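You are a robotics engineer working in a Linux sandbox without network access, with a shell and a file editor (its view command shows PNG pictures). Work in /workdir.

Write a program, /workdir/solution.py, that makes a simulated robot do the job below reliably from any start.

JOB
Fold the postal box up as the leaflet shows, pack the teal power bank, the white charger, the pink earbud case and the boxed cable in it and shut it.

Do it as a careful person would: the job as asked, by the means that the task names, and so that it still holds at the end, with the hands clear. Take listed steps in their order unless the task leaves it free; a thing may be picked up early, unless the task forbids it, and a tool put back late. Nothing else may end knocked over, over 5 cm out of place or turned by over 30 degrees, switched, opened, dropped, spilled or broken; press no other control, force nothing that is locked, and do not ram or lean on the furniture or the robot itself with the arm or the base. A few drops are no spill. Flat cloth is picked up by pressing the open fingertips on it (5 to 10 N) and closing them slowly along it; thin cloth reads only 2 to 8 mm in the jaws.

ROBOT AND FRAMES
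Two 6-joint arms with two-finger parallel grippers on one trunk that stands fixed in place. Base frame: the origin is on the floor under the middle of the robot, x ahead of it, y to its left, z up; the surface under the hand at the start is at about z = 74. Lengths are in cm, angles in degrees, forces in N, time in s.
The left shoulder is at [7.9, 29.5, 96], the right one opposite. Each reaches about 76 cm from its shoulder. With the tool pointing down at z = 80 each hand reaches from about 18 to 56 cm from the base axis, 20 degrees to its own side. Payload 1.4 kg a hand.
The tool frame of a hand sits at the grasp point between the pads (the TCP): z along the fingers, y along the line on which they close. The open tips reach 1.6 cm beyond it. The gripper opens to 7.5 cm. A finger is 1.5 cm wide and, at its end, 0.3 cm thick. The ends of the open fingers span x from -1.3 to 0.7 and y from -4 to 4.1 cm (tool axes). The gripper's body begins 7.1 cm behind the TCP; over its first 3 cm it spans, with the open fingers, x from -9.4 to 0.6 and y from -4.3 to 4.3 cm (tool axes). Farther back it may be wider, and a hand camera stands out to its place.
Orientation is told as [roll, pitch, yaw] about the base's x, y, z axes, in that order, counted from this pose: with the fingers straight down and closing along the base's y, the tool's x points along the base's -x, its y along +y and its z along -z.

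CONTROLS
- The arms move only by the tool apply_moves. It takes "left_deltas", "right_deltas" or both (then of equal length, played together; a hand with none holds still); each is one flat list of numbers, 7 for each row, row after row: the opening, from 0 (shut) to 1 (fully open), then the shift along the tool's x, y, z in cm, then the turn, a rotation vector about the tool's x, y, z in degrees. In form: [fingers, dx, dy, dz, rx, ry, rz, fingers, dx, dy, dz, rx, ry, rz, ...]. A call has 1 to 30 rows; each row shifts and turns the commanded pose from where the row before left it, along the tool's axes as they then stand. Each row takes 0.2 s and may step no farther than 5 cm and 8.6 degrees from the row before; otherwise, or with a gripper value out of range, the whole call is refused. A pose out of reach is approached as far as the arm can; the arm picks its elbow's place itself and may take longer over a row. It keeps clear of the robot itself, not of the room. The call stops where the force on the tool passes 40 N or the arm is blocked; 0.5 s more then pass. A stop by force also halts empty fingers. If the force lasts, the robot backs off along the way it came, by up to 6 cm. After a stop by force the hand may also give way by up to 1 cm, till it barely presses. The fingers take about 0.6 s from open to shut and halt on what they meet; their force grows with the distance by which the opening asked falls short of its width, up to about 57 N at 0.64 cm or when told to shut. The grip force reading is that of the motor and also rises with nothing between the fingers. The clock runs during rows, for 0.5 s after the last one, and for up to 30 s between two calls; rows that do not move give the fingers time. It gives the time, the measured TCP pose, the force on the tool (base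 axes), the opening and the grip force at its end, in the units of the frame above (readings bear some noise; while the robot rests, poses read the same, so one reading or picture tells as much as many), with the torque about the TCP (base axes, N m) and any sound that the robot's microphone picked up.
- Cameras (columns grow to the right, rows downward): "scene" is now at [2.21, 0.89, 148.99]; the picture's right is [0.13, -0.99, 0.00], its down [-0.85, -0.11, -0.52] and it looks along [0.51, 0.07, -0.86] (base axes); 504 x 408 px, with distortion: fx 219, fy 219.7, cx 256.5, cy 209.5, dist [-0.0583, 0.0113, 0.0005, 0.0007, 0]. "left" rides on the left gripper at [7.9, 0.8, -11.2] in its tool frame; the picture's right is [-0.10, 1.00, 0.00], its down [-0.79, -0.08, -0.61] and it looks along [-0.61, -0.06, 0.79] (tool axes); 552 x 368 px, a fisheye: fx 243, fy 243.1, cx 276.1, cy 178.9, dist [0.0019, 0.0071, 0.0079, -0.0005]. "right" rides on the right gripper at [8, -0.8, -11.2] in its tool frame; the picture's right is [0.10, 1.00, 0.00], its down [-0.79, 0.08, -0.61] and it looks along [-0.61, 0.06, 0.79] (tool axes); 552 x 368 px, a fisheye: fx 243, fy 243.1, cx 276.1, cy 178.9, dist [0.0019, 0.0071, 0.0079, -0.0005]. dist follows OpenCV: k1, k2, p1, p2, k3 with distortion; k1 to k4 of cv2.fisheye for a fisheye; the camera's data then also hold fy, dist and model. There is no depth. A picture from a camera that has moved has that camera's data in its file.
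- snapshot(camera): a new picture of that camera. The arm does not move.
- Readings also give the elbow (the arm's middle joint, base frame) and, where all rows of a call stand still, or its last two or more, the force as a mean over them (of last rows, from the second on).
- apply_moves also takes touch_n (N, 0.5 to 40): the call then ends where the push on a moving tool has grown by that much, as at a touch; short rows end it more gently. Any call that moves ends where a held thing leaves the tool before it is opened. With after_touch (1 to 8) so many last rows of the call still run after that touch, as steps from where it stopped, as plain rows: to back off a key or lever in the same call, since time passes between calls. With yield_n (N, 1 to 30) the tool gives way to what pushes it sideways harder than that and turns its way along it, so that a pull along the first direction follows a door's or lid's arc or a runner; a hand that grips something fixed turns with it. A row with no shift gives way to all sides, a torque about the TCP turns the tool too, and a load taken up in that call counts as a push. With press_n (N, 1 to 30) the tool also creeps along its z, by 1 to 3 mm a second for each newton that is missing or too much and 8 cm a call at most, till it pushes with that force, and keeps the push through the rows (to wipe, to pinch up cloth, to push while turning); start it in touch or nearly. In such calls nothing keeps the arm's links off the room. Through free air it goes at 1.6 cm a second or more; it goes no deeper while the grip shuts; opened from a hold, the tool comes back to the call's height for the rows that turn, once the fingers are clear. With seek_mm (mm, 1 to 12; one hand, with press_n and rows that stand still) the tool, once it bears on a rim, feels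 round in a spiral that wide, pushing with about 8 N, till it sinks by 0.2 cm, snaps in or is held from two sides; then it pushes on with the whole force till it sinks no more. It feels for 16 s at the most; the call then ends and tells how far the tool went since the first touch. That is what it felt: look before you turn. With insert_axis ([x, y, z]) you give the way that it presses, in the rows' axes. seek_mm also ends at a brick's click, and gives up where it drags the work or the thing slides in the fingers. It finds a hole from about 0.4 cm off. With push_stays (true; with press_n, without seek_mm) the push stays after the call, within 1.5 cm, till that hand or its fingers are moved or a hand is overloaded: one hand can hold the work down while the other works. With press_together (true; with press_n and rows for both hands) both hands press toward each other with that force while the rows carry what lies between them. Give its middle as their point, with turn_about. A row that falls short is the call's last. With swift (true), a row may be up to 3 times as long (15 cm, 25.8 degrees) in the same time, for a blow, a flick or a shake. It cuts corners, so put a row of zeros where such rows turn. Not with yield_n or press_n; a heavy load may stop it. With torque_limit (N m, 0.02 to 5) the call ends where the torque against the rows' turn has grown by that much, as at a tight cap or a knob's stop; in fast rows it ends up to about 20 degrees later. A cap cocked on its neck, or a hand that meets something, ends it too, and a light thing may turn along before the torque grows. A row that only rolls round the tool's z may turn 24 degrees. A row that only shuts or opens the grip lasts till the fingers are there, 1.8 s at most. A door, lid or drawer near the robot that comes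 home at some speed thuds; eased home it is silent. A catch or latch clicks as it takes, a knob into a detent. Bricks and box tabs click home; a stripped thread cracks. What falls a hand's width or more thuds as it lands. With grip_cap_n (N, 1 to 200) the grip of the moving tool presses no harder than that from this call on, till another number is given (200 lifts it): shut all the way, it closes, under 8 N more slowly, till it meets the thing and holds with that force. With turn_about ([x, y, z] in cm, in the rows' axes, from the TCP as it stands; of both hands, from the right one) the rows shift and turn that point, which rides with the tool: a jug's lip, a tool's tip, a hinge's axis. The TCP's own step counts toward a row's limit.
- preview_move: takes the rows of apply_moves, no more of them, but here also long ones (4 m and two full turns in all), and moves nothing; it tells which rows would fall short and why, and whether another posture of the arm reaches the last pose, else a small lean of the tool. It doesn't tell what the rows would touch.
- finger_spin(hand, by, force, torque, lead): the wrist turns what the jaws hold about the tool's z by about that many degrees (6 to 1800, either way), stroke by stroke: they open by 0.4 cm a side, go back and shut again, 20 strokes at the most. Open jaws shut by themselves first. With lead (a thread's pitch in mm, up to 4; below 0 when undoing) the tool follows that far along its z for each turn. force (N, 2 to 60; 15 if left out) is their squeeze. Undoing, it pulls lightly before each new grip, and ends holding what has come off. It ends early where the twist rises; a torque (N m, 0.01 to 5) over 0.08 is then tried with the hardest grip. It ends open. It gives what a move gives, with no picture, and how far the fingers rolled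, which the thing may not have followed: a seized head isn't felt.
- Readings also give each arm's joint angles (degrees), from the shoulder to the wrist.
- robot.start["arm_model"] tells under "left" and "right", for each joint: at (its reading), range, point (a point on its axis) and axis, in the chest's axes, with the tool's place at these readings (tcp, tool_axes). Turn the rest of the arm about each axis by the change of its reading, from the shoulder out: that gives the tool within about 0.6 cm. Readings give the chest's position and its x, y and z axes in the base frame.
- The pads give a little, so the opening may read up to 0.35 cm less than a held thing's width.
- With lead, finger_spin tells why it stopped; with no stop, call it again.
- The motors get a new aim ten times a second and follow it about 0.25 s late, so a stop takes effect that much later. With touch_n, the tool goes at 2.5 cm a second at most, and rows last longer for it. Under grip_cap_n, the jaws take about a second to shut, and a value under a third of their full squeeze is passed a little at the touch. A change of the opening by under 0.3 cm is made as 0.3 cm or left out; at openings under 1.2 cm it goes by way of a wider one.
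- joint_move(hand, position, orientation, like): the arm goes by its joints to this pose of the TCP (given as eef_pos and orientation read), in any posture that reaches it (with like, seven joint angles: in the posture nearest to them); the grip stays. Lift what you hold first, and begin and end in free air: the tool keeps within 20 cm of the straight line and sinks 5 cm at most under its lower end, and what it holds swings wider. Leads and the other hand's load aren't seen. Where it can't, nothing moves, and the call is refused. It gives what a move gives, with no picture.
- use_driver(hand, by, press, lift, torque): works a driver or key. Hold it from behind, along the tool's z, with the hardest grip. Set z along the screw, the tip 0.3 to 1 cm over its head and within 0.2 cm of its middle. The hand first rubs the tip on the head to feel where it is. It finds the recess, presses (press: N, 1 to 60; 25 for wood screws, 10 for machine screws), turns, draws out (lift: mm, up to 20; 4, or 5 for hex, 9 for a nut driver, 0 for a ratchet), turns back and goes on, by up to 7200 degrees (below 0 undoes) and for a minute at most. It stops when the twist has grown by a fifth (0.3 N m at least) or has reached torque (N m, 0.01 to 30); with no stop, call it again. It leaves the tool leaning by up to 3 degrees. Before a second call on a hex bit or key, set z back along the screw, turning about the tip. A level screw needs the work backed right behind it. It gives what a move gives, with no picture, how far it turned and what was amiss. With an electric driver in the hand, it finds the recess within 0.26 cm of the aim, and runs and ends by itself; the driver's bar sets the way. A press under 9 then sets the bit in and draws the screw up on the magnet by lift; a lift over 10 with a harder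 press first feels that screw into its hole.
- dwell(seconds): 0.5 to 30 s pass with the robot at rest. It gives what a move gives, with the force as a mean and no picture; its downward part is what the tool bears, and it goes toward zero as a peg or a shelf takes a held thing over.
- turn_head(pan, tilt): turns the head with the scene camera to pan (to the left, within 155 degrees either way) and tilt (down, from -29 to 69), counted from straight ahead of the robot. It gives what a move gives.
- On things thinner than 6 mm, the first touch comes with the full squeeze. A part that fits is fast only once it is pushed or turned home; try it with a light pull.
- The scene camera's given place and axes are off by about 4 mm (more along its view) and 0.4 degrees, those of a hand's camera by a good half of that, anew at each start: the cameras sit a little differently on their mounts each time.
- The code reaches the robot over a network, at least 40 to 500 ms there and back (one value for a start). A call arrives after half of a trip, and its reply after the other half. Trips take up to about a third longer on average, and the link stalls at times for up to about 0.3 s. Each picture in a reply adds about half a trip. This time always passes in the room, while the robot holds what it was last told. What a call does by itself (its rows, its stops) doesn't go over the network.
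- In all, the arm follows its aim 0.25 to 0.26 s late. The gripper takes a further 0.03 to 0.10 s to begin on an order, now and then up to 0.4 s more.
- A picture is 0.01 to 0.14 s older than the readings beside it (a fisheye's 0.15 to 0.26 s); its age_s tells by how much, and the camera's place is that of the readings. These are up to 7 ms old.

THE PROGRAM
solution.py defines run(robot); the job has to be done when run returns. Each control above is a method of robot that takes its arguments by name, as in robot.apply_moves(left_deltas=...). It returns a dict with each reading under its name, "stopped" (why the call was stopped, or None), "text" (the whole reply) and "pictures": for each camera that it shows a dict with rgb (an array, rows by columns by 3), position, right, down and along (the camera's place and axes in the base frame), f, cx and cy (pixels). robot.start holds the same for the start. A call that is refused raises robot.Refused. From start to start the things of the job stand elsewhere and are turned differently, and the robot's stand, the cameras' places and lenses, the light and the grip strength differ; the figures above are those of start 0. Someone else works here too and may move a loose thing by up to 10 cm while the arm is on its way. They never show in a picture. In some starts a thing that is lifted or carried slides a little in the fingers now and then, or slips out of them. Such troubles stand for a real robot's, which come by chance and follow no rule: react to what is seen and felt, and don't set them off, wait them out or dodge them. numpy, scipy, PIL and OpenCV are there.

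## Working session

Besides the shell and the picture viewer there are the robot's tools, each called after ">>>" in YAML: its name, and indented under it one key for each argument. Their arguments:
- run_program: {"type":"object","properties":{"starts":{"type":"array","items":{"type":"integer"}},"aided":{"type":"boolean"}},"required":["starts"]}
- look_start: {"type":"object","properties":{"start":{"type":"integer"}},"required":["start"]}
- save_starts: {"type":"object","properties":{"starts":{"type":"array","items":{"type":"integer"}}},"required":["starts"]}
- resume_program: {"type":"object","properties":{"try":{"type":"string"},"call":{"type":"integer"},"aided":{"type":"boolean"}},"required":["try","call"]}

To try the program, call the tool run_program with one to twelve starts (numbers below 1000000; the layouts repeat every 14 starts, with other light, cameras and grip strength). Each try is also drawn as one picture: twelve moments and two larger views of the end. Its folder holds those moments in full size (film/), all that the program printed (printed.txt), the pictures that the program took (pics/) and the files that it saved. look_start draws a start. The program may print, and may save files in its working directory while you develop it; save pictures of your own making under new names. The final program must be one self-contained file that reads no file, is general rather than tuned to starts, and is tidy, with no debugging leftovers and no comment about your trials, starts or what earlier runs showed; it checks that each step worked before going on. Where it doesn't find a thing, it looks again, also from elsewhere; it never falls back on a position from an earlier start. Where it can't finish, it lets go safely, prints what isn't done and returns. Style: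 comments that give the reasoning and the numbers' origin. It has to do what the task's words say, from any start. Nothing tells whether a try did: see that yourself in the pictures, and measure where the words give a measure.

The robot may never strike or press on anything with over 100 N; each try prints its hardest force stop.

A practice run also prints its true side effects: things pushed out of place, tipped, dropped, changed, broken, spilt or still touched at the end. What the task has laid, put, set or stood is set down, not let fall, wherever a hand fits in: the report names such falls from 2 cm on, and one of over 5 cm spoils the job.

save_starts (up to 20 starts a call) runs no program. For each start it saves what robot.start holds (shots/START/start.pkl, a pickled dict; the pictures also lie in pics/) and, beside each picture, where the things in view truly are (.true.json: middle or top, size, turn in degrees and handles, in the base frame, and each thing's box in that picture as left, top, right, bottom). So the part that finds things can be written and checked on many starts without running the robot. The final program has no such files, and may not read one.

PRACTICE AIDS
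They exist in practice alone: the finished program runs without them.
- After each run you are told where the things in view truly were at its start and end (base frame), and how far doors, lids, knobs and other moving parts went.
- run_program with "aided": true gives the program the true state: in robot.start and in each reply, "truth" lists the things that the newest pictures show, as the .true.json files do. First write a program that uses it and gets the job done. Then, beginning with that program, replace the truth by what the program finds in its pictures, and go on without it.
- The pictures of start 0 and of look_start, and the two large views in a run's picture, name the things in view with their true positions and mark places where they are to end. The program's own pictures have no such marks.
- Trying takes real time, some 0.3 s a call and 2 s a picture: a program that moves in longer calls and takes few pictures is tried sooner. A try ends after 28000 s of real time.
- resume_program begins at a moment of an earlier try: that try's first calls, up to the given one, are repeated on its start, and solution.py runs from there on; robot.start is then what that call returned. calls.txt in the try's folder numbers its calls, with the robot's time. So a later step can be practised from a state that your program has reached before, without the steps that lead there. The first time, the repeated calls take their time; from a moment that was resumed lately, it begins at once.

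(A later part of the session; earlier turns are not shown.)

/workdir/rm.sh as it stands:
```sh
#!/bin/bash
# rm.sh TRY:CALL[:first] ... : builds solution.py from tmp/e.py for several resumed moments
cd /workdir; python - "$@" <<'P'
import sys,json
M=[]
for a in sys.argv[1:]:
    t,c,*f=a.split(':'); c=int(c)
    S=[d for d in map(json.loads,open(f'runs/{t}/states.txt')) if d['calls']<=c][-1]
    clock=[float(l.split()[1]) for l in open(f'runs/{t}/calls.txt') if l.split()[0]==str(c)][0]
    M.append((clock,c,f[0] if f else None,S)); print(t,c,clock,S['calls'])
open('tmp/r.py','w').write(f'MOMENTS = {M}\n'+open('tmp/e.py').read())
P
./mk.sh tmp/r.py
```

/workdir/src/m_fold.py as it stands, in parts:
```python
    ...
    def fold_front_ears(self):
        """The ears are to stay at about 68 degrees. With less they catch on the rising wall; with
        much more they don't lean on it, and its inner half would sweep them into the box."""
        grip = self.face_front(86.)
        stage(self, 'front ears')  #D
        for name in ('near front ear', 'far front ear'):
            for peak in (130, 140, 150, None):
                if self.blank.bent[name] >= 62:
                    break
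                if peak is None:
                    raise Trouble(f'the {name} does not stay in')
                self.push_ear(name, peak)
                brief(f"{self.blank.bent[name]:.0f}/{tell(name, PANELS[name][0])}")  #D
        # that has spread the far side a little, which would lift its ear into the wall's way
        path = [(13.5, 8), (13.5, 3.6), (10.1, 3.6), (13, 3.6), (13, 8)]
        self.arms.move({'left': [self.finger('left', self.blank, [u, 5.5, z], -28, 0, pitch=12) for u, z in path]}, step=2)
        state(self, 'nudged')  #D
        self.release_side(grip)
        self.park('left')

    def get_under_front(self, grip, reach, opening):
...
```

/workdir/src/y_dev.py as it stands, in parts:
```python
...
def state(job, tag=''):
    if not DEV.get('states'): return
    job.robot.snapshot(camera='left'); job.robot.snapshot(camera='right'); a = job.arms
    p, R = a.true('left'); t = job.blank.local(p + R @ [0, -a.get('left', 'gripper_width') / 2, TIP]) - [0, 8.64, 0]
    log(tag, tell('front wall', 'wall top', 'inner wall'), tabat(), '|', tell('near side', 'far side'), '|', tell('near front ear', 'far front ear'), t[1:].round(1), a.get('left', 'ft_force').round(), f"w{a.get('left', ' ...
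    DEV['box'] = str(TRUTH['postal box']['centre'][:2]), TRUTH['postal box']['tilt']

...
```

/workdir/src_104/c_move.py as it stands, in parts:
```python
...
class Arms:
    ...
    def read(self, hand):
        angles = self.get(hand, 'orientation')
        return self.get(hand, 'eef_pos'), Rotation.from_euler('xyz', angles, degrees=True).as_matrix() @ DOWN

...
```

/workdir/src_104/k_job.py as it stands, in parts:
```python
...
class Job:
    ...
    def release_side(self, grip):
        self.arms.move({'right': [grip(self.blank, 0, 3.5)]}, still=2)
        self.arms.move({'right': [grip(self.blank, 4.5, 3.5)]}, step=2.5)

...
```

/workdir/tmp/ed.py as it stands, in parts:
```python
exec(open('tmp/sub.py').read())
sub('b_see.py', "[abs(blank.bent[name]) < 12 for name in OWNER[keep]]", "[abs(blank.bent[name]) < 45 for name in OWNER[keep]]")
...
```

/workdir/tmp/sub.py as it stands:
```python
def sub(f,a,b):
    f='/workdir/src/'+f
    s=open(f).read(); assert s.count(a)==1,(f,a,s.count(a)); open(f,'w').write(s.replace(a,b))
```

```bash
cd /workdir; python - <<'E'
exec(open('tmp/sub.py').read())
sub('m_fold.py',"""        state(self, 'nudged')  #D
        self.release_side(grip)
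""","""        state(self, 'nudged')  #D
        self.release_side(grip)
        self.blank.bent['near side'] = 78.
""")
E
./rm.sh 104_start17:427:fold_front 104_start18:342:fold_front_ears
```

```text
104_start17 427 545.1 427
104_start18 342 430.3 342
```

>>> resume_program:
  try: "104_start18"
  call: 342
  aided: true

```text
start 18: the program ran to its end; ended at 588 s after 116 calls; force stops 0; side effects: none; picture: runs/109_start18/film.png
truly, at the start (base frame, cm): postal box middle [44.1, -13.5, 74.1], turned 174.0 degrees; teal power bank middle [61.0, 15.6, 75.7], turned 169.0 degrees; postal box inside top [44.1, -13.7, 74.3], turned 174.0 degrees; white charger middle [53.1, 17.0, 75.7], turned 169.0 degrees; pink earbud case middle [45.9, 18.5, 75.7], turned 169.0 degrees; boxed cable middle [38.0, 20.1, 75.6], turned 169.0 degrees; postal box right side middle [32.6, -12.3, 74.1], turned to 0.0 degrees (shut 90.0, open 0.0); postal box right front ear middle [33.8, -1.1, 74.1], turned to -0.0 degrees (shut 90.0, open 0.0); postal box right back ear middle [31.5, -23.3, 74.1], turned to 0.0 degrees (shut 90.0, open 0.0); work tray middle [49.5, 18.2, 74.3], turned 169.0 degrees; postal box front wall middle [45.3, -2.5, 74.1], turned to -0.0 degrees (shut 90.0, open 0.0); postal box wall top middle [45.5, 0.2, 74.1], turned to -0.0 degrees (shut 90.0, open 0.0); postal box back wall middle [42.9, -24.6, 74.1], turned to -0.0 degrees (shut 90.0, open 0.0); postal box inner wall middle [45.8, 2.9, 74.1], turned to 0.0 degrees (shut 90.0, open 0.0); postal box right lid wing middle [31.3, -34.3, 74.1], turned to 0.0 degrees (shut 90.0, open 0.0); postal box left side middle [55.6, -14.7, 74.1], turned to 0.0 degrees (shut 90.0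, open 0.0)
truly, at the end (base frame, cm): postal box middle [40.0, -14.4, 74.1], turned 179.0 degrees; teal power bank middle [61.0, 15.6, 75.7], turned 169.0 degrees; postal box inside top [40.0, -14.6, 74.3], turned 179.0 degrees; white charger middle [53.1, 17.0, 75.7], turned 169.0 degrees; pink earbud case middle [45.9, 18.5, 75.7], turned 169.0 degrees; boxed cable middle [38.0, 20.1, 75.6], turned 169.0 degrees; postal box right lid wing middle [29.2, -36.2, 74.2], turned to 0.3 degrees (shut 90.0, open 0.0); postal box right back ear middle [30.6, -25.3, 76.5], turned to -1.0 degrees (shut 90.0, open 0.0); postal box lid flap middle [39.6, -46.1, 74.2], turned to 0.0 degrees (shut 90.0, open 0.0); postal box lid middle [39.7, -36.0, 74.2], turned to -0.0 degrees (shut 90.0, open 0.0); postal box back wall middle [39.9, -25.5, 74.2], turned to 0.0 degrees (shut 90.0, open 0.0); postal box right side middle [30.8, -14.3, 76.6], turned to 88.8 degrees (shut 90.0, open 0.0); postal box left lid wing middle [50.3, -36.5, 74.2], turned to 0.1 degrees (shut 90.0, open 0.0); postal box left back ear middle [49.1, -25.5, 76.5], turned to -0.2 degrees (shut 90.0, open 0.0); work tray middle [49.5, 18.2, 74.3], turned 169.0 degrees; postal box right front ear middle [33.9, -6.0, 76.6], turned to 89.6 degrees (shut 90.0, open 0.0)
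truly, parts that move: postal box right side turns from 90 (shut) to 0 (open) degrees: 0 at the start, 0 to 89.8 on the way, 88.8 at the end; postal box right front ear turns from 90 (shut) to 0 (open) degrees: -0 at the start, -1.1 to 124.1 on the way, 89.6 at the end; postal box right back ear turns from 90 (shut) to 0 (open) degrees: 0 at the start, -1.1 to 0 on the way, -1 at the end; postal box front wall turns from 90 (shut) to 0 (open) degrees: -0 at the start, -0 to 90.6 on the way, 89.5 at the end; postal box wall top turns from 90 (shut) to 0 (open) degrees: -0 at the start, -0.1 to 97 on the way, 79.9 at the end; postal box back wall turns from 90 (shut) to 0 (open) degrees: -0 at the start, -0.6 to 0.6 on the way, 0 at the end; postal box inner wall turns from 90 (shut) to 0 (open) degrees: 0 at the start, -0.1 to 109.6 on the way, 99.1 at the end; postal box right lid wing turns from 90 (shut) to 0 (open) degrees: 0 at the start, 0 to 0.3 on the way, 0.3 at the end
== bring call 347
  v1 r c350 0.85 at 38.5,-16.5,-4 err[-0.2  0.6  0.1] [-0.1  2.8  0. ] [-0. -0.  0.]
  v2 r c359 0.90 at 39.8,-14.2,0 err[-0.3  0.6  0.2] [-0.3  3.1  0.2] [-0. -0.  0.]
  v3 l c366 0.85 at 39.8,-14.2,0 err[-0.2  0.5  0.2] [0.3 0.  2.7] [-0.4  0.3 -0. ]
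== front ears call 366
pushed 1,-0,-0  | 83,76 | 124,-0 [-2.1  3.1] [0. 2. 0.] w0.0 g39 [40.6, -15.0] 0
  v4 l c375 0.90 at 39.8,-14.2,0 err[-0.6  0.7  1.2] [0.4 0.1 3.8] [-1.3  0.5  0. ] near front ear 67/66
pushed 1,-0,-0  | 84,68 | 66,126 [-2.1  3.6] [-2.  2.  0.] w0.0 g40 [40.1, -14.8] 0
  v5 l c384 0.88 at 39.8,-14.2,0 err[-0.3  0.5  1.2] [0.3 0.2 3. ] [-0.6  0.3 -0.1] far front ear 74/66
   STOP fold_front_ears<run<<module> left hand OOR: row 11 (row 11: the arm is stretched; short by 1.3 cm and 0.0 degrees)
nudged 1,-0,-0  | 84,68 | 66,66 [-2.1  8.5] [1. 0. 1.] w0.0 g39 [40.1, -14.7] 0
== bring call 392
  v6 r c395 0.94 at 39.8,-14.1,-0 err[-0.3  0.6  0.6] [-0.1  3.   0.2] [-0. -0. -0.] far front ear 74/66
  v7 l c402 0.91 at 39.8,-14.1,-0 err[-0.2  0.6  0.6] [0.5 0.1 2.7] [-0.5  0.5  0.3] near side 73/79 far front ear 73/66
== front call 402
under 1,-0,-0  | 66,68? | 66,66 [5.2 5.7] [-1.  1.  0.] w5.0 g0 [39.7, -14.7] 11
up 77,7,6  | 77,67 | 86,84 [0.4 7.1] [ 0.  2. -1.] w1.0 g1 [40.1, -14.6] 0
  v8 l c417 0.86 at 39.8,-14.1,-0 err[-0.3  0.5  0.6] [ 0.3 -0.1  3.1] [-0.8  0.5  0. ] front wall 36/40 near front ear 68/85 far front ear 72/66
looked 40,1,1  | 89,67? | 85,66 [9.  9.6] [ 0. -1. -0.] w7.5 g0
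hooked 91,61,13  | 89,78 | 90,113 [-3.9  6.4] [-2.  4.  4.] w5.3 g0
down 90,92,19  | 89,90 | 91,92 [-3.9  3.9] [-0.  3.  5.] w4.6 g0
down 90,97,33  | 90,90 | 90,90 [-3.9  2.3] [ 0. -1.  5.] w4.2 g1
down 90,96,57 tab -2.82 | 90,90 | 90,90 [-2.7  0.8] [-1.  1.  3.] w3.0 g2
pinched 90,70,110 tab -0.63 | 89,88 | 90,90 [-0.4  1. ] [ 1. -3. -2.] w0.9 g51 [40.1, -14.4] 0
   HEARD heard: click, click
slid 2 90,80,100 tab -0.64 | 89,89 | 90,90 [-0.4  0.5] [ 1.  0. 16.] w0.9 g14 [40.0, -14.4] 0
let go 90,80,99 tab -0.75 | 89,89 | 90,90 [-3.6  9.4] [ 2. -2. -0.] w7.5 g0
  v9 l c454 0.82 at 39.8,-14.1,-0 err[-0.2  0.3  0.6] [-0.1 -0.6  2.6] [-0.4  0.2 -0. ]
END 458 90,0,-0,0,0,0
The box is folded, packed and shut.
```

```bash
cd /workdir && wc -l src/*.py && cat tmp/e.py && cat mk.sh rm.sh && cat src/m_fold.py
```

```text
   105 src/a_geom.py
   469 src/b_see.py
   185 src/c_move.py
   220 src/d_crease.py
   264 src/k_job.py
   380 src/m_fold.py
   160 src/p_pack.py
    70 src/t_run.py
   157 src/y_dev.py
  2010 total
OPTIONS = dict(loud=True, maxstops=4, maxcalls=250, states=True, maxsetbacks=0, last='fold_front', rolls=1)
#!/bin/bash
# mk.sh experiment.py : builds solution.py from the parts and an experiment
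cd /workdir; cat src/[a-x]_*.py src/y_dev.py $1 > solution.py; python -m py_compile solution.py
#!/bin/bash
# rm.sh TRY:CALL[:first] ... : builds solution.py from tmp/e.py for several resumed moments
cd /workdir; python - "$@" <<'P'
import sys,json
M=[]
for a in sys.argv[1:]:
    t,c,*f=a.split(':'); c=int(c)
    S=[d for d in map(json.loads,open(f'runs/{t}/states.txt')) if d['calls']<=c][-1]
    clock=[float(l.split()[1]) for l in open(f'runs/{t}/calls.txt') if l.split()[0]==str(c)][0]
    M.append((clock,c,f[0] if f else None,S)); print(t,c,clock,S['calls'])
open('tmp/r.py','w').write(f'MOMENTS = {M}\n'+open('tmp/e.py').read())
P
./mk.sh tmp/r.py

    # ------------------------------------------------------------ the front wall

    def finger(self, hand, blank, point, lean, opening, which=0, force=(0, 0, 0), pitch=0.):
        """A pose with the jaws along the box and the fingers leaning toward its front by `lean`,
        such that a fingertip (`which`: -1 the back one, 1 the front one) is at a point of the box."""
        R = blank.axes() @ straddle(Y, 1, lean, -pitch)
        tip = blank.world(point)
        return (*pushing(hand, tip - R @ [0, which * opening / 2, TIP], R, tip, blank.axes() @ force), opening)

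    def bring(self, x, y, yaw):
        stage(self, 'bring')  #D
        x, y = self.spot(x, y, yaw)
        self.inspect('near side')
        for _ in range(3):
            if np.hypot(x - self.blank.x, y - self.blank.y) < 1.5 and abs(yaw - self.blank.yaw) < 3:
                return
            self.place(x, y, yaw)
            self.inspect('near side')
            brief('p')  #D

    def at_front(self, ahead, z, lean, opening, press=0, which=-1):
        """The left hand, leaning away from the box, with a fingertip `ahead` of the front wall's foot."""
        return self.finger('left', self.blank, [-1.8, FRONT + ahead, z], -lean, opening, which, (0, 0, -press), 14)

    def face_front(self, angle):
        """The right hand holds the near side at `angle`, and the left one looks at the front."""
        self.bring(40, -14, 1)
        grip = self.take_side(lean=28, v=-4)
        self.arms.move({'right': [grip(self.blank, -0.2, angle=angle)]}, step=1.5)
        self.blank.bent['near side'] = angle
        self.arms.travel('left', *self.at_front(8, 10, 30, SPAN), self.clearance())
        self.align({'near side': 5})
        return grip

    def push_ear(self, name, peak):
        """The left hand's shut fingers push a front ear round its crease to `peak` degrees."""
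        blank, side, start = self.blank, np.sign(PANELS[name][1][0]), self.blank.bent[name]

        def at(angle, rise=0.):
            F, t = Blank(blank.x, blank.y, blank.yaw, {**blank.bent, name: angle}).frames()[name]
            # the fingertips' middle is 0.65 cm from the corner of them that leads
            return self.finger('left', blank, blank.local(F @ [side * 11.9, 12.1, -0.65] + t) + rise * Z, -28, 0, pitch=19 * side)

        self.arms.move({'left': [at(start - 34, 5)]})
        self.arms.move({'left': [at(angle) for angle in np.linspace(start - 34, peak - 10, 9)]}, step=2)
        self.arms.settle('left', *at(peak))
        state(self, 'pushed')  #D
        self.arms.move({'left': [at(peak - 30), at(peak - 60), at(peak - 60, 5), self.at_front(8, 10, 30, SPAN)]}, step=3)
        self.blank.bent[name] = max(start, springs_back_to(peak))
        self.align({name: 15})

    def fold_front_ears(self):
        """The ears are to stay at about 68 degrees. With less they catch on the rising wall; with
        much more they don't lean on it, and its inner half would sweep them into the box."""
        grip = self.face_front(86.)
        stage(self, 'front ears')  #D
        for name in ('near front ear', 'far front ear'):
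            for peak in (130, 140, 150, None):
                if self.blank.bent[name] >= 62:
                    break
                if peak is None:
                    raise Trouble(f'the {name} does not stay in')
                self.push_ear(name, peak)
                brief(f"{self.blank.bent[name]:.0f}/{tell(name, PANELS[name][0])}")  #D
        # that has spread the far side a little, which would lift its ear into the wall's way
        path = [(13.5, 8), (13.5, 3.6), (10.1, 3.6), (13, 3.6), (13, 8)]
        self.arms.move({'left': [self.finger('left', self.blank, [u, 5.5, z], -28, 0, pitch=12) for u, z in path]}, step=2)
        state(self, 'nudged')  #D
        self.release_side(grip)
        self.blank.bent['near side'] = 78.
        self.park('left')

    def get_under_front(self, grip, reach, opening):
        """The right hand lifts the blank till the left one has a fingertip under the front wall."""
        rise = np.interp(self.blank.bent['front wall'], [0, 17], [4.5, 0])
        self.arms.move({'right': [grip(self.blank, rise)], 'left': [self.at_front(13, 9, 55, opening)]}, step=2)
        lag = self.arms.settle('left', *self.at_front(12.5, 2, 60, opening, which=1))
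        p, R, _ = self.at_front(reach, 1.3, 60, opening, which=1)
        self.arms.move({'left': [(p + lag, R, opening)]}, step=1)
        state(self, 'under')  #D
        # while its side leans outward, an ear's tip stands high enough for the wall to push it in
        self.arms.move({'right': [grip(self.blank, 0), grip(self.blank, -0.2, angle=78)]}, step=1.5)

    def raise_front(self, grip):
        """As a loose slot round the inner wall, the left jaws keep the wall's three panels in
        line while they swing it up."""
        def slot(angle, radius=7., opening=0.9):
            return self.at_front(radius * cos(angle), CARD / 2 + radius * sin(angle), 90 - angle, opening, which=0)

        self.get_under_front(grip, 7.9, 5)
        self.arms.move({'left': [slot(30)]}, still=3)
        self.arms.move({'left': [slot(angle) for angle in range(40, 91, 10)]}, step=1, still=2)
        state(self, 'up')  #D
        self.arms.move({'right': [grip(self.blank, -0.2, angle=90)]}, step=1.5)
        self.arms.move({'left': [slot(80), slot(70), slot(62), slot(58, 9, 3.5), slot(55, 13, 3.5), self.at_front(9, 10, 40, SPAN)]}, step=1.5)
        self.blank.bent.update({'front wall': 40., 'near side': 90.})
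        self.align({'front wall': 15, 'wall top': 4, 'inner wall': 4, 'near side': 5, 'far side': 4})
        state(self, 'looked')  #D
        if self.blank.bent['front wall'] < 28:
            raise Trouble('the front wall has stayed down')

    def hook_front(self):
        """One fingertip stands the wall up against the ears and leans its inner half over them. It
        bears near the edge, for the sake of leverage, and the other finger keeps clear."""
        at = self.at_front
        self.arms.move({'left': [at(12, 7, 58, 2.8)]})
        self.arms.settle('left', *at(11.5, 3.6, 58, 2.8))
        path = [at(8.8 * cos(a), 8.8 * sin(a), lean, 2.8) for a, lean in ((24, 58), (42, 58), (55, 53), (70, 48))]
        self.arms.move({'left': path + [at(1.5, 9.1, 45, 3.5)]}, step=1)
        turns = ((0, 45, 4.1), (20, 45, 4.7), (40, 40, 5.3), (60, 30, 5.3), (75, 20, 5.3))
        self.arms.move({'left': [at(-4.35 * sin(a), HIGH + 0.1 + 4.3 * cos(a), lean, wide) for a, lean, wide in turns]}, step=0.7)

    def stand_front(self, grip):
        """A wall that was rolled before is hooked already: stand it up between wide jaws."""
        at = self.at_front
        if self.blank.bent['front wall'] < 28:
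            self.get_under_front(grip, 3.5, SPAN)
        else:
            self.arms.move({'left': [at(11, 3, 50, SPAN, which=1), at(5, 1.8, 50, SPAN, which=1)]}, step=1.5)
        self.arms.move({'left': [at(2.3, 2.6, 45, SPAN, which=1)]}, step=1)
        self.arms.move({'right': [grip(self.blank, -0.2, angle=90)]}, step=1.5)
        self.arms.move({'left': [at(0.6, 3.4, 45, SPAN, which=1), at(0.7, 3.8, 25, 6.4, which=1)]}, step=1)

    def seat_tabs(self):
        """With the left jaws astride the rolled wall, bring its tabs into the floor's slots. A hard
        pinch carries them there. The jaws then ease to about 16 N and slide down the wall, so that
        their friction draws its inner half down till the tabs click."""
        at = self.at_front
        self.arms.clicks = 0
        for z in (1.3, 2.3, 2.3):
            self.arms.move({'left': [at(-0.4, z, 3, 0, which=0)]}, step=0.2, still=4)
            state(self, 'pinched')  #D
            width = float(self.arms.get('left', 'gripper_width'))
            if not self.has_front():
                break
            self.arms.move({'left': [at(-0.4, z, 2, width - 0.15, 10, 0)]}, step=0.2, still=2)
            for down, push in ((0.4, 20), (0.7, 27)):
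                if not self.arms.clicks:
                    self.arms.move({'left': [at(-0.4, z - down, 2, width - 0.15, push, 0)]}, step=0.2, still=2)
                    state(self, f'slid {self.arms.clicks}')  #D
            self.arms.move({'left': [at(-0.4, z - 0.2, 2, width + 0.2, 0, 0)]}, step=0.3, still=2)
            if self.arms.clicks:
                break
            self.arms.move({'left': [at(-0.6, 2.3, 2, 1.7, which=0)]}, step=0.5, still=1)
        self.arms.shift('left', 0, 4.5, still=2)
        self.arms.move({'left': [at(-0.4, 7, 2, 4.5, which=0), at(0, 9, 8, SPAN, which=0)]}, step=2)

    def roll_front(self):
        """The left hand rolls the wall's inner half over the ears, pinches the two halves together
        and draws the tabs into the floor, while the right hand holds the near side upright."""
        grip, bent = self.face_front(80.), self.blank.bent
        stage(self, 'front')  #D
        if bent['wall top'] + bent['inner wall'] > 25:
            self.stand_front(grip)
        else:
            if bent['front wall'] < 28:
                self.raise_front(grip)
            self.arms.move({'right': [grip(self.blank, -0.2, angle=90)]}, step=1.5)
            self.hook_front()
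        state(self, 'hooked')  #D
        # the outer finger backs the wall while the inner one follows its inner half down to the floor
        for step in ((-4.35, 5.1, 10, 5., 6), (-4.2, 4.1, 5, 4.6, 8), (-4.1, 3.1, 2, 4.6, 8),
                     (-3.8, 2.2, 2, 4.2, 6), (-3.3, 1.4, 0, 3.7, 3), (-2.7, 0.6, -1, 3.1, 2)):
            self.arms.move({'left': [self.at_front(*step)]}, step=0.6)
            if step[1] in (4.1, 2.2, 0.6): state(self, 'down')  #D
        self.seat_tabs()
        state(self, 'let go')  #D
        self.release_side(grip)
        self.align({'front wall': 5, 'wall top': 7, 'inner wall': 7, 'near side': 4, 'far side': 4}, [LOCKED, *UNLOCKED])
        self.arms.move({'left': [self.at_front(8, 10, 30, SPAN)]})
        brief('clicks', self.arms.clicks, f"{self.blank.bent['front wall']:.0f}/" + tell('front wall', 'wall top', 'inner wall'))  #D

    def fold_front(self):
        for _ in range(DEV.get('rolls', 3)):
            self.roll_front()
            if self.blank.bent['front wall'] > 85 and self.blank.bent['inner wall'] > 85:
                self.blank.bent.update(LOCKED)
                return
            self.park('left')
        raise Trouble('the front wall does not lock')

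    # ------------------------------------------------------------ carrying the box

    def take_front(self, u, pitch):
        """The left hand pinches the rolled wall, to steady and to carry the box."""
        def at(z, opening):
            return self.finger('left', self.blank, [u, FRONT - 0.35, z], 0, opening, pitch=pitch)

        self.arms.travel('left', *self.at_front(7, 10, 30, SPAN))
        self.look('left')
        self.arms.move({'left': [at(7, 3.5)]})
        self.arms.move({'left': [at(2, 3.5)]}, step=1.5)
        self.arms.move({'left': [at(2, 0)]}, still=3)
        if not self.has_front():
            raise Trouble('the left hand has missed the front wall')
        p, R, _ = at(2, 0)
        self.taken, self.grip, self.held = (u, pitch), (self.blank.local(p), self.blank.axes().T @ R), self.blank

    def has_front(self):
        """Whether the left jaws hold the wall, which is three layers of card thick."""
        return 0.3 < self.arms.get('left', 'gripper_width') < 1.4

    def release_front(self):
        if self.held:
            if self.held.tilt:
                self.carry(self.held.x, self.held.y, self.held.yaw)
            self.blank = Blank(self.held.x, self.held.y, self.held.yaw, self.blank.bent)
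            self.taken = self.held = None
            self.arms.shift('left', 0, 3., still=2)
            self.arms.shift('left', 6 * Z, step=2)

    def carried(self, blank, rise=0.):
        """The pose in which the left hand, which has the front wall, holds the box as `blank`."""
        return blank.world(self.grip[0]) + rise * Z, blank.axes() @ self.grip[1], 0

    def carry(self, x, y, yaw, tilt=0.):
        """Move, turn and tip the box by its front wall."""
        goal = Blank(x, y, yaw, self.blank.bent, tilt)
        self.arms.move({'left': [self.carried(self.held, 0.4), self.carried(goal, 0.4), self.carried(goal)]}, step=1.5, angle=3, still=2)
        self.blank = self.held = goal

    def present(self, way, x, y, yaw, tilt=0.):
        """Have the left hand hold the box this `way`, at a place where the right one can work on it."""
        place = (*self.spot(x, y, yaw), yaw, tilt)
        if self.taken != way or not self.has_front():
            self.park('right')
            self.release_front()
            self.take_front(*way)
        away = np.abs(np.subtract(place, (self.held.x, self.held.y, self.held.yaw, self.held.tilt))).max()
        if away > 4:
            self.park('right')
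        if away > 1:
            self.carry(*place)
        if not self.has_front():
            raise Trouble('the box has slipped from the left hand')

    def fold_in(self, name, enough, peak, presented=None, gap=None, steady=None):
        """Fold a flap till it stays at `enough` degrees: by twisting it to `peak` and, if it has
        a `gap`, by hemming it."""
        stage(self, name)  #D
        for _ in range(5):
            if self.blank.bent[name] >= enough:
                return
            if presented:
                self.present(*presented)
            if gap is None or self.blank.bent[name] < 36:
                self.twist(name, peak, steady)
                peak += 10 * (self.blank.bent[name] > 20)
            else:
                self.hem(name, gap)
                gap = max(gap - 0.35, 0)
            brief(f"{self.blank.bent[name]:.0f}/{tell(name, *[PANELS[name][0]] * ('front' in name))}")  #D
        if self.blank.bent[name] < enough:
            raise Trouble(f'the {name} does not stay in')

    # ------------------------------------------------------------ the back wall and the lid

    def behind(self, blank, angle, lean=45., opening=0., radius=18.):
        """The right hand with its front fingertip on a circle round the back wall's foot."""
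        return self.finger('right', blank, [0, BACK - radius * cos(angle), radius * sin(angle)], lean, opening, 1, pitch=26)

    def raise_back(self):
        """The left hand tips the box so that the lid rises off the table; the right one gets
        under it and pushes the back wall upright. The finger keeps its distance from the hinge,
        for it would catch in the tuck flap's crease and buckle the lid if it slid."""
        stage(self, 'back')  #D
        self.present(MIDDLE, 41, -12, 0)
        self.look_at_lid()
        blank, held = Blank(self.blank.x, self.blank.y, self.blank.yaw), self.held
        self.arms.travel('right', *self.behind(blank, 10, 55, radius=27.5), self.clearance())
        self.arms.move({'left': [self.carried(Blank(held.x, held.y, held.yaw, tilt=12))]}, angle=3, still=2)
        self.arms.move({'right': [self.behind(blank, 3, 55, radius=radius) for radius in (27.5, 22.5)]}, step=1.5)
        lidstate(self, 'under')  #D
        self.arms.move({'left': [self.carried(held)], 'right': [self.behind(blank, 15, 55, radius=22.7)]}, step=1.5, angle=3)
        arc = [self.behind(blank, angle, np.interp(angle, [45, 80], [55, 45]), radius=22.7) for angle in range(28, 109, 10)]
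        self.arms.move({'right': arc}, step=2, still=2)
        lidstate(self, 'up')  #D
        self.arms.move({'right': arc[::-1] + [self.behind(blank, 25, 55, radius=26)]}, step=2.5)
        self.blank.bent.update({'back wall': 35., 'lid': 7.})
        self.look_at_lid()
        brief(f"{self.blank.bent['back wall']:.0f},{self.blank.bent['lid']:.0f}/{tell('back wall', 'lid')}")  #D

    def look_at_lid(self):
        """Look at the open lid and the box from behind and above."""
        p, R, _ = self.finger('right', self.blank, [0, -22, 0], 0, SPAN)
        self.arms.travel('right', *self.arms.raised('right', p, R, self.clearance() + 2), SPAN, self.clearance())
        self.look('right', {'back wall': 12, 'lid': 5})

    def slope(self):
        """How steeply the lid's end stands over the back wall's foot, seen from behind."""
        back, lid = self.blank.bent['back wall'], self.blank.bent['lid']
        return back + np.degrees(np.arctan2(16.3 * sin(lid), 4.8 + 16.3 * cos(lid)))

    def on_lid(self, slope, along=5.5, ahead=0., lean=45, push=0):
        """The right hand astride the lid's hinge, with its front fingertip on the lid."""
        point = [0, BACK + ahead + along * cos(slope) - 0.14 * sin(slope), HIGH + along * sin(slope) + 0.14]
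        return self.finger('right', self.blank, point, lean, SPAN, 1, (0, 0, -push), np.interp(slope, [30, 70], [0, 20]))

    def swing_lid(self):
        """The right hand swings the lid over, against the left one as a stop. It ends with one
        finger on the lid and the other behind the back wall, so that the box can't slide."""
        blank = self.blank
        self.arms.travel('left', *self.finger('left', blank, [0, 12, 9], -35, SPAN))
        self.align()
        self.arms.move({'left': [self.finger('left', blank, point, -55, 0) for point in ([0, 12, 5], [0, 9.4, 3])]}, step=2)
        low = np.clip(self.slope() - 20, 5, 60)
        self.arms.travel('right', *self.behind(blank, low, 55, radius=27), self.clearance())
        self.arms.move({'right': [self.behind(blank, a, np.interp(a, [30, 60], [55, 45]), SPAN * (a > 50)) for a in np.linspace(low, 100, 9)]}, step=2)
        lidstate(self, 'over')  #D
        self.arms.move({'right': [self.on_lid(72, 12), self.on_lid(72), self.on_lid(55), self.on_lid(40)]}, step=1.5)
        self.arms.move({'left': [self.finger('left', blank, point, lean, 0) for point, lean in (([0, 13, 4], -55), ([0, 13, 11], -40))]}, step=2)

    def tuck_in(self):
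        """While the right hand lowers the lid, the left one bends the tuck flap in behind the
        front wall. Gives whether it is there."""
        def guide(v, z, lag=0., opening=0.):
            p, R, _ = self.finger('left', self.blank, [0, v, z], -35, 0)
            return p + lag, R, opening

        sag = self.arms.settle('right', *self.on_lid(25, ahead=0.3))
        self.arms.move({'left': [guide(14, 11, opening=SPAN)]}, step=2.5)
        self.blank.bent.update({'back wall': 90., 'lid': 64., 'tuck': 55.})
        self.align({'back wall': 3, 'lid': 8, 'tuck': 14})
        lidstate(self, 'low')  #D
        if abs(self.blank.bent['back wall'] + self.blank.bent['lid'] - 155) > 14:
            raise Trouble('the lid does not come down')
        self.arms.move({'left': [guide(13, 12)]}, still=2)
        lag = self.arms.settle('left', *guide(10.5, 12))
        self.arms.move({'left': [guide(9, 10.2, lag), guide(7.5, 9, lag)]}, step=0.5)
        lag = self.arms.settle('left', *guide(6.2, 8.5), lag)
        lidstate(self, 'bent')  #D
        for slope, v, z in ((19, 6.4, 7.7), (13, 6.7, 6.6), (8, 6.9, 5.8)):
            p, R, opening = self.on_lid(slope, ahead=0.3, lean=min(45, 37 + slope / 2))
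            self.arms.move({'left': [guide(v, z, lag)], 'right': [(p + sag, R, opening)]}, step=0.4)
            lidstate(self, slope)  #D
        # the lid comes to rest on the left finger, and follows it down as it slides out
        self.arms.settle('right', *self.on_lid(1, lean=37), sag)
        lidstate(self, 'on finger')  #D
        self.arms.move({'left': [guide(7.7, 5.7, lag), guide(9.5, 6.2, lag)]}, step=0.4)
        self.arms.move({'left': [guide(14, 9), guide(16, 9, opening=SPAN)]}, step=2)
        self.blank.bent.update({'lid': 85., 'tuck': 80.})
        self.align({'lid': 8, 'tuck': 25})
        lidstate(self, 'left off')  #D
        # inside it stands at about 90 degrees; on the wall or outside, at 66 or less
        return self.blank.bent['tuck'] > 76

    def press_lid(self):
        """Press the lid home, take the hand away, and give how far the lid then stands open."""
        self.arms.move({'right': [self.on_lid(2, lean=35), self.on_lid(-2, lean=30, push=15)]}, step=0.4, still=3)
        lidstate(self, 'pressed')  #D
        self.arms.move({'right': [self.on_lid(2, lean=30), self.on_lid(20, lean=30), self.on_lid(70, 9, -3, 30)]}, step=1)
        self.blank.bent.update({'back wall': 88., 'lid': 88., 'tuck': 85.})
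        self.look('left', {'back wall': 4, 'lid': 14, 'tuck': 25})
        lidstate(self, 'off')  #D
        return 180 - self.blank.bent['back wall'] - self.blank.bent['lid']

    def shut(self):
        stage(self, 'shut')  #D
        self.park('left')
        self.look_at_lid()
        if self.slope() < 20:
            self.raise_back()
            self.set_down()
            self.look_at_lid()
        self.swing_lid()
        if not any(self.tuck_in() for _ in range(3)):
            self.arms.move({'right': [self.on_lid(40), self.on_lid(70, 9, -3, 30)]}, step=1.5)
            self.blank.bent.update(SPRUNG)
            raise Trouble('the tuck flap does not go in')
        for _ in range(3):
            ajar = self.press_lid()
            brief(f"ajar {ajar:.0f},{self.blank.bent['tuck']:.0f}/{tell('back wall', 'lid', 'tuck')}")  #D
            if ajar > 14:
                self.blank.bent.update(SPRUNG)
                break
            if ajar < 3:
                return
            self.arms.move({'right': [self.on_lid(20, lean=30), self.on_lid(ajar + 2, lean=35)]}, step=1)
        raise Trouble('the lid does not stay shut')
```

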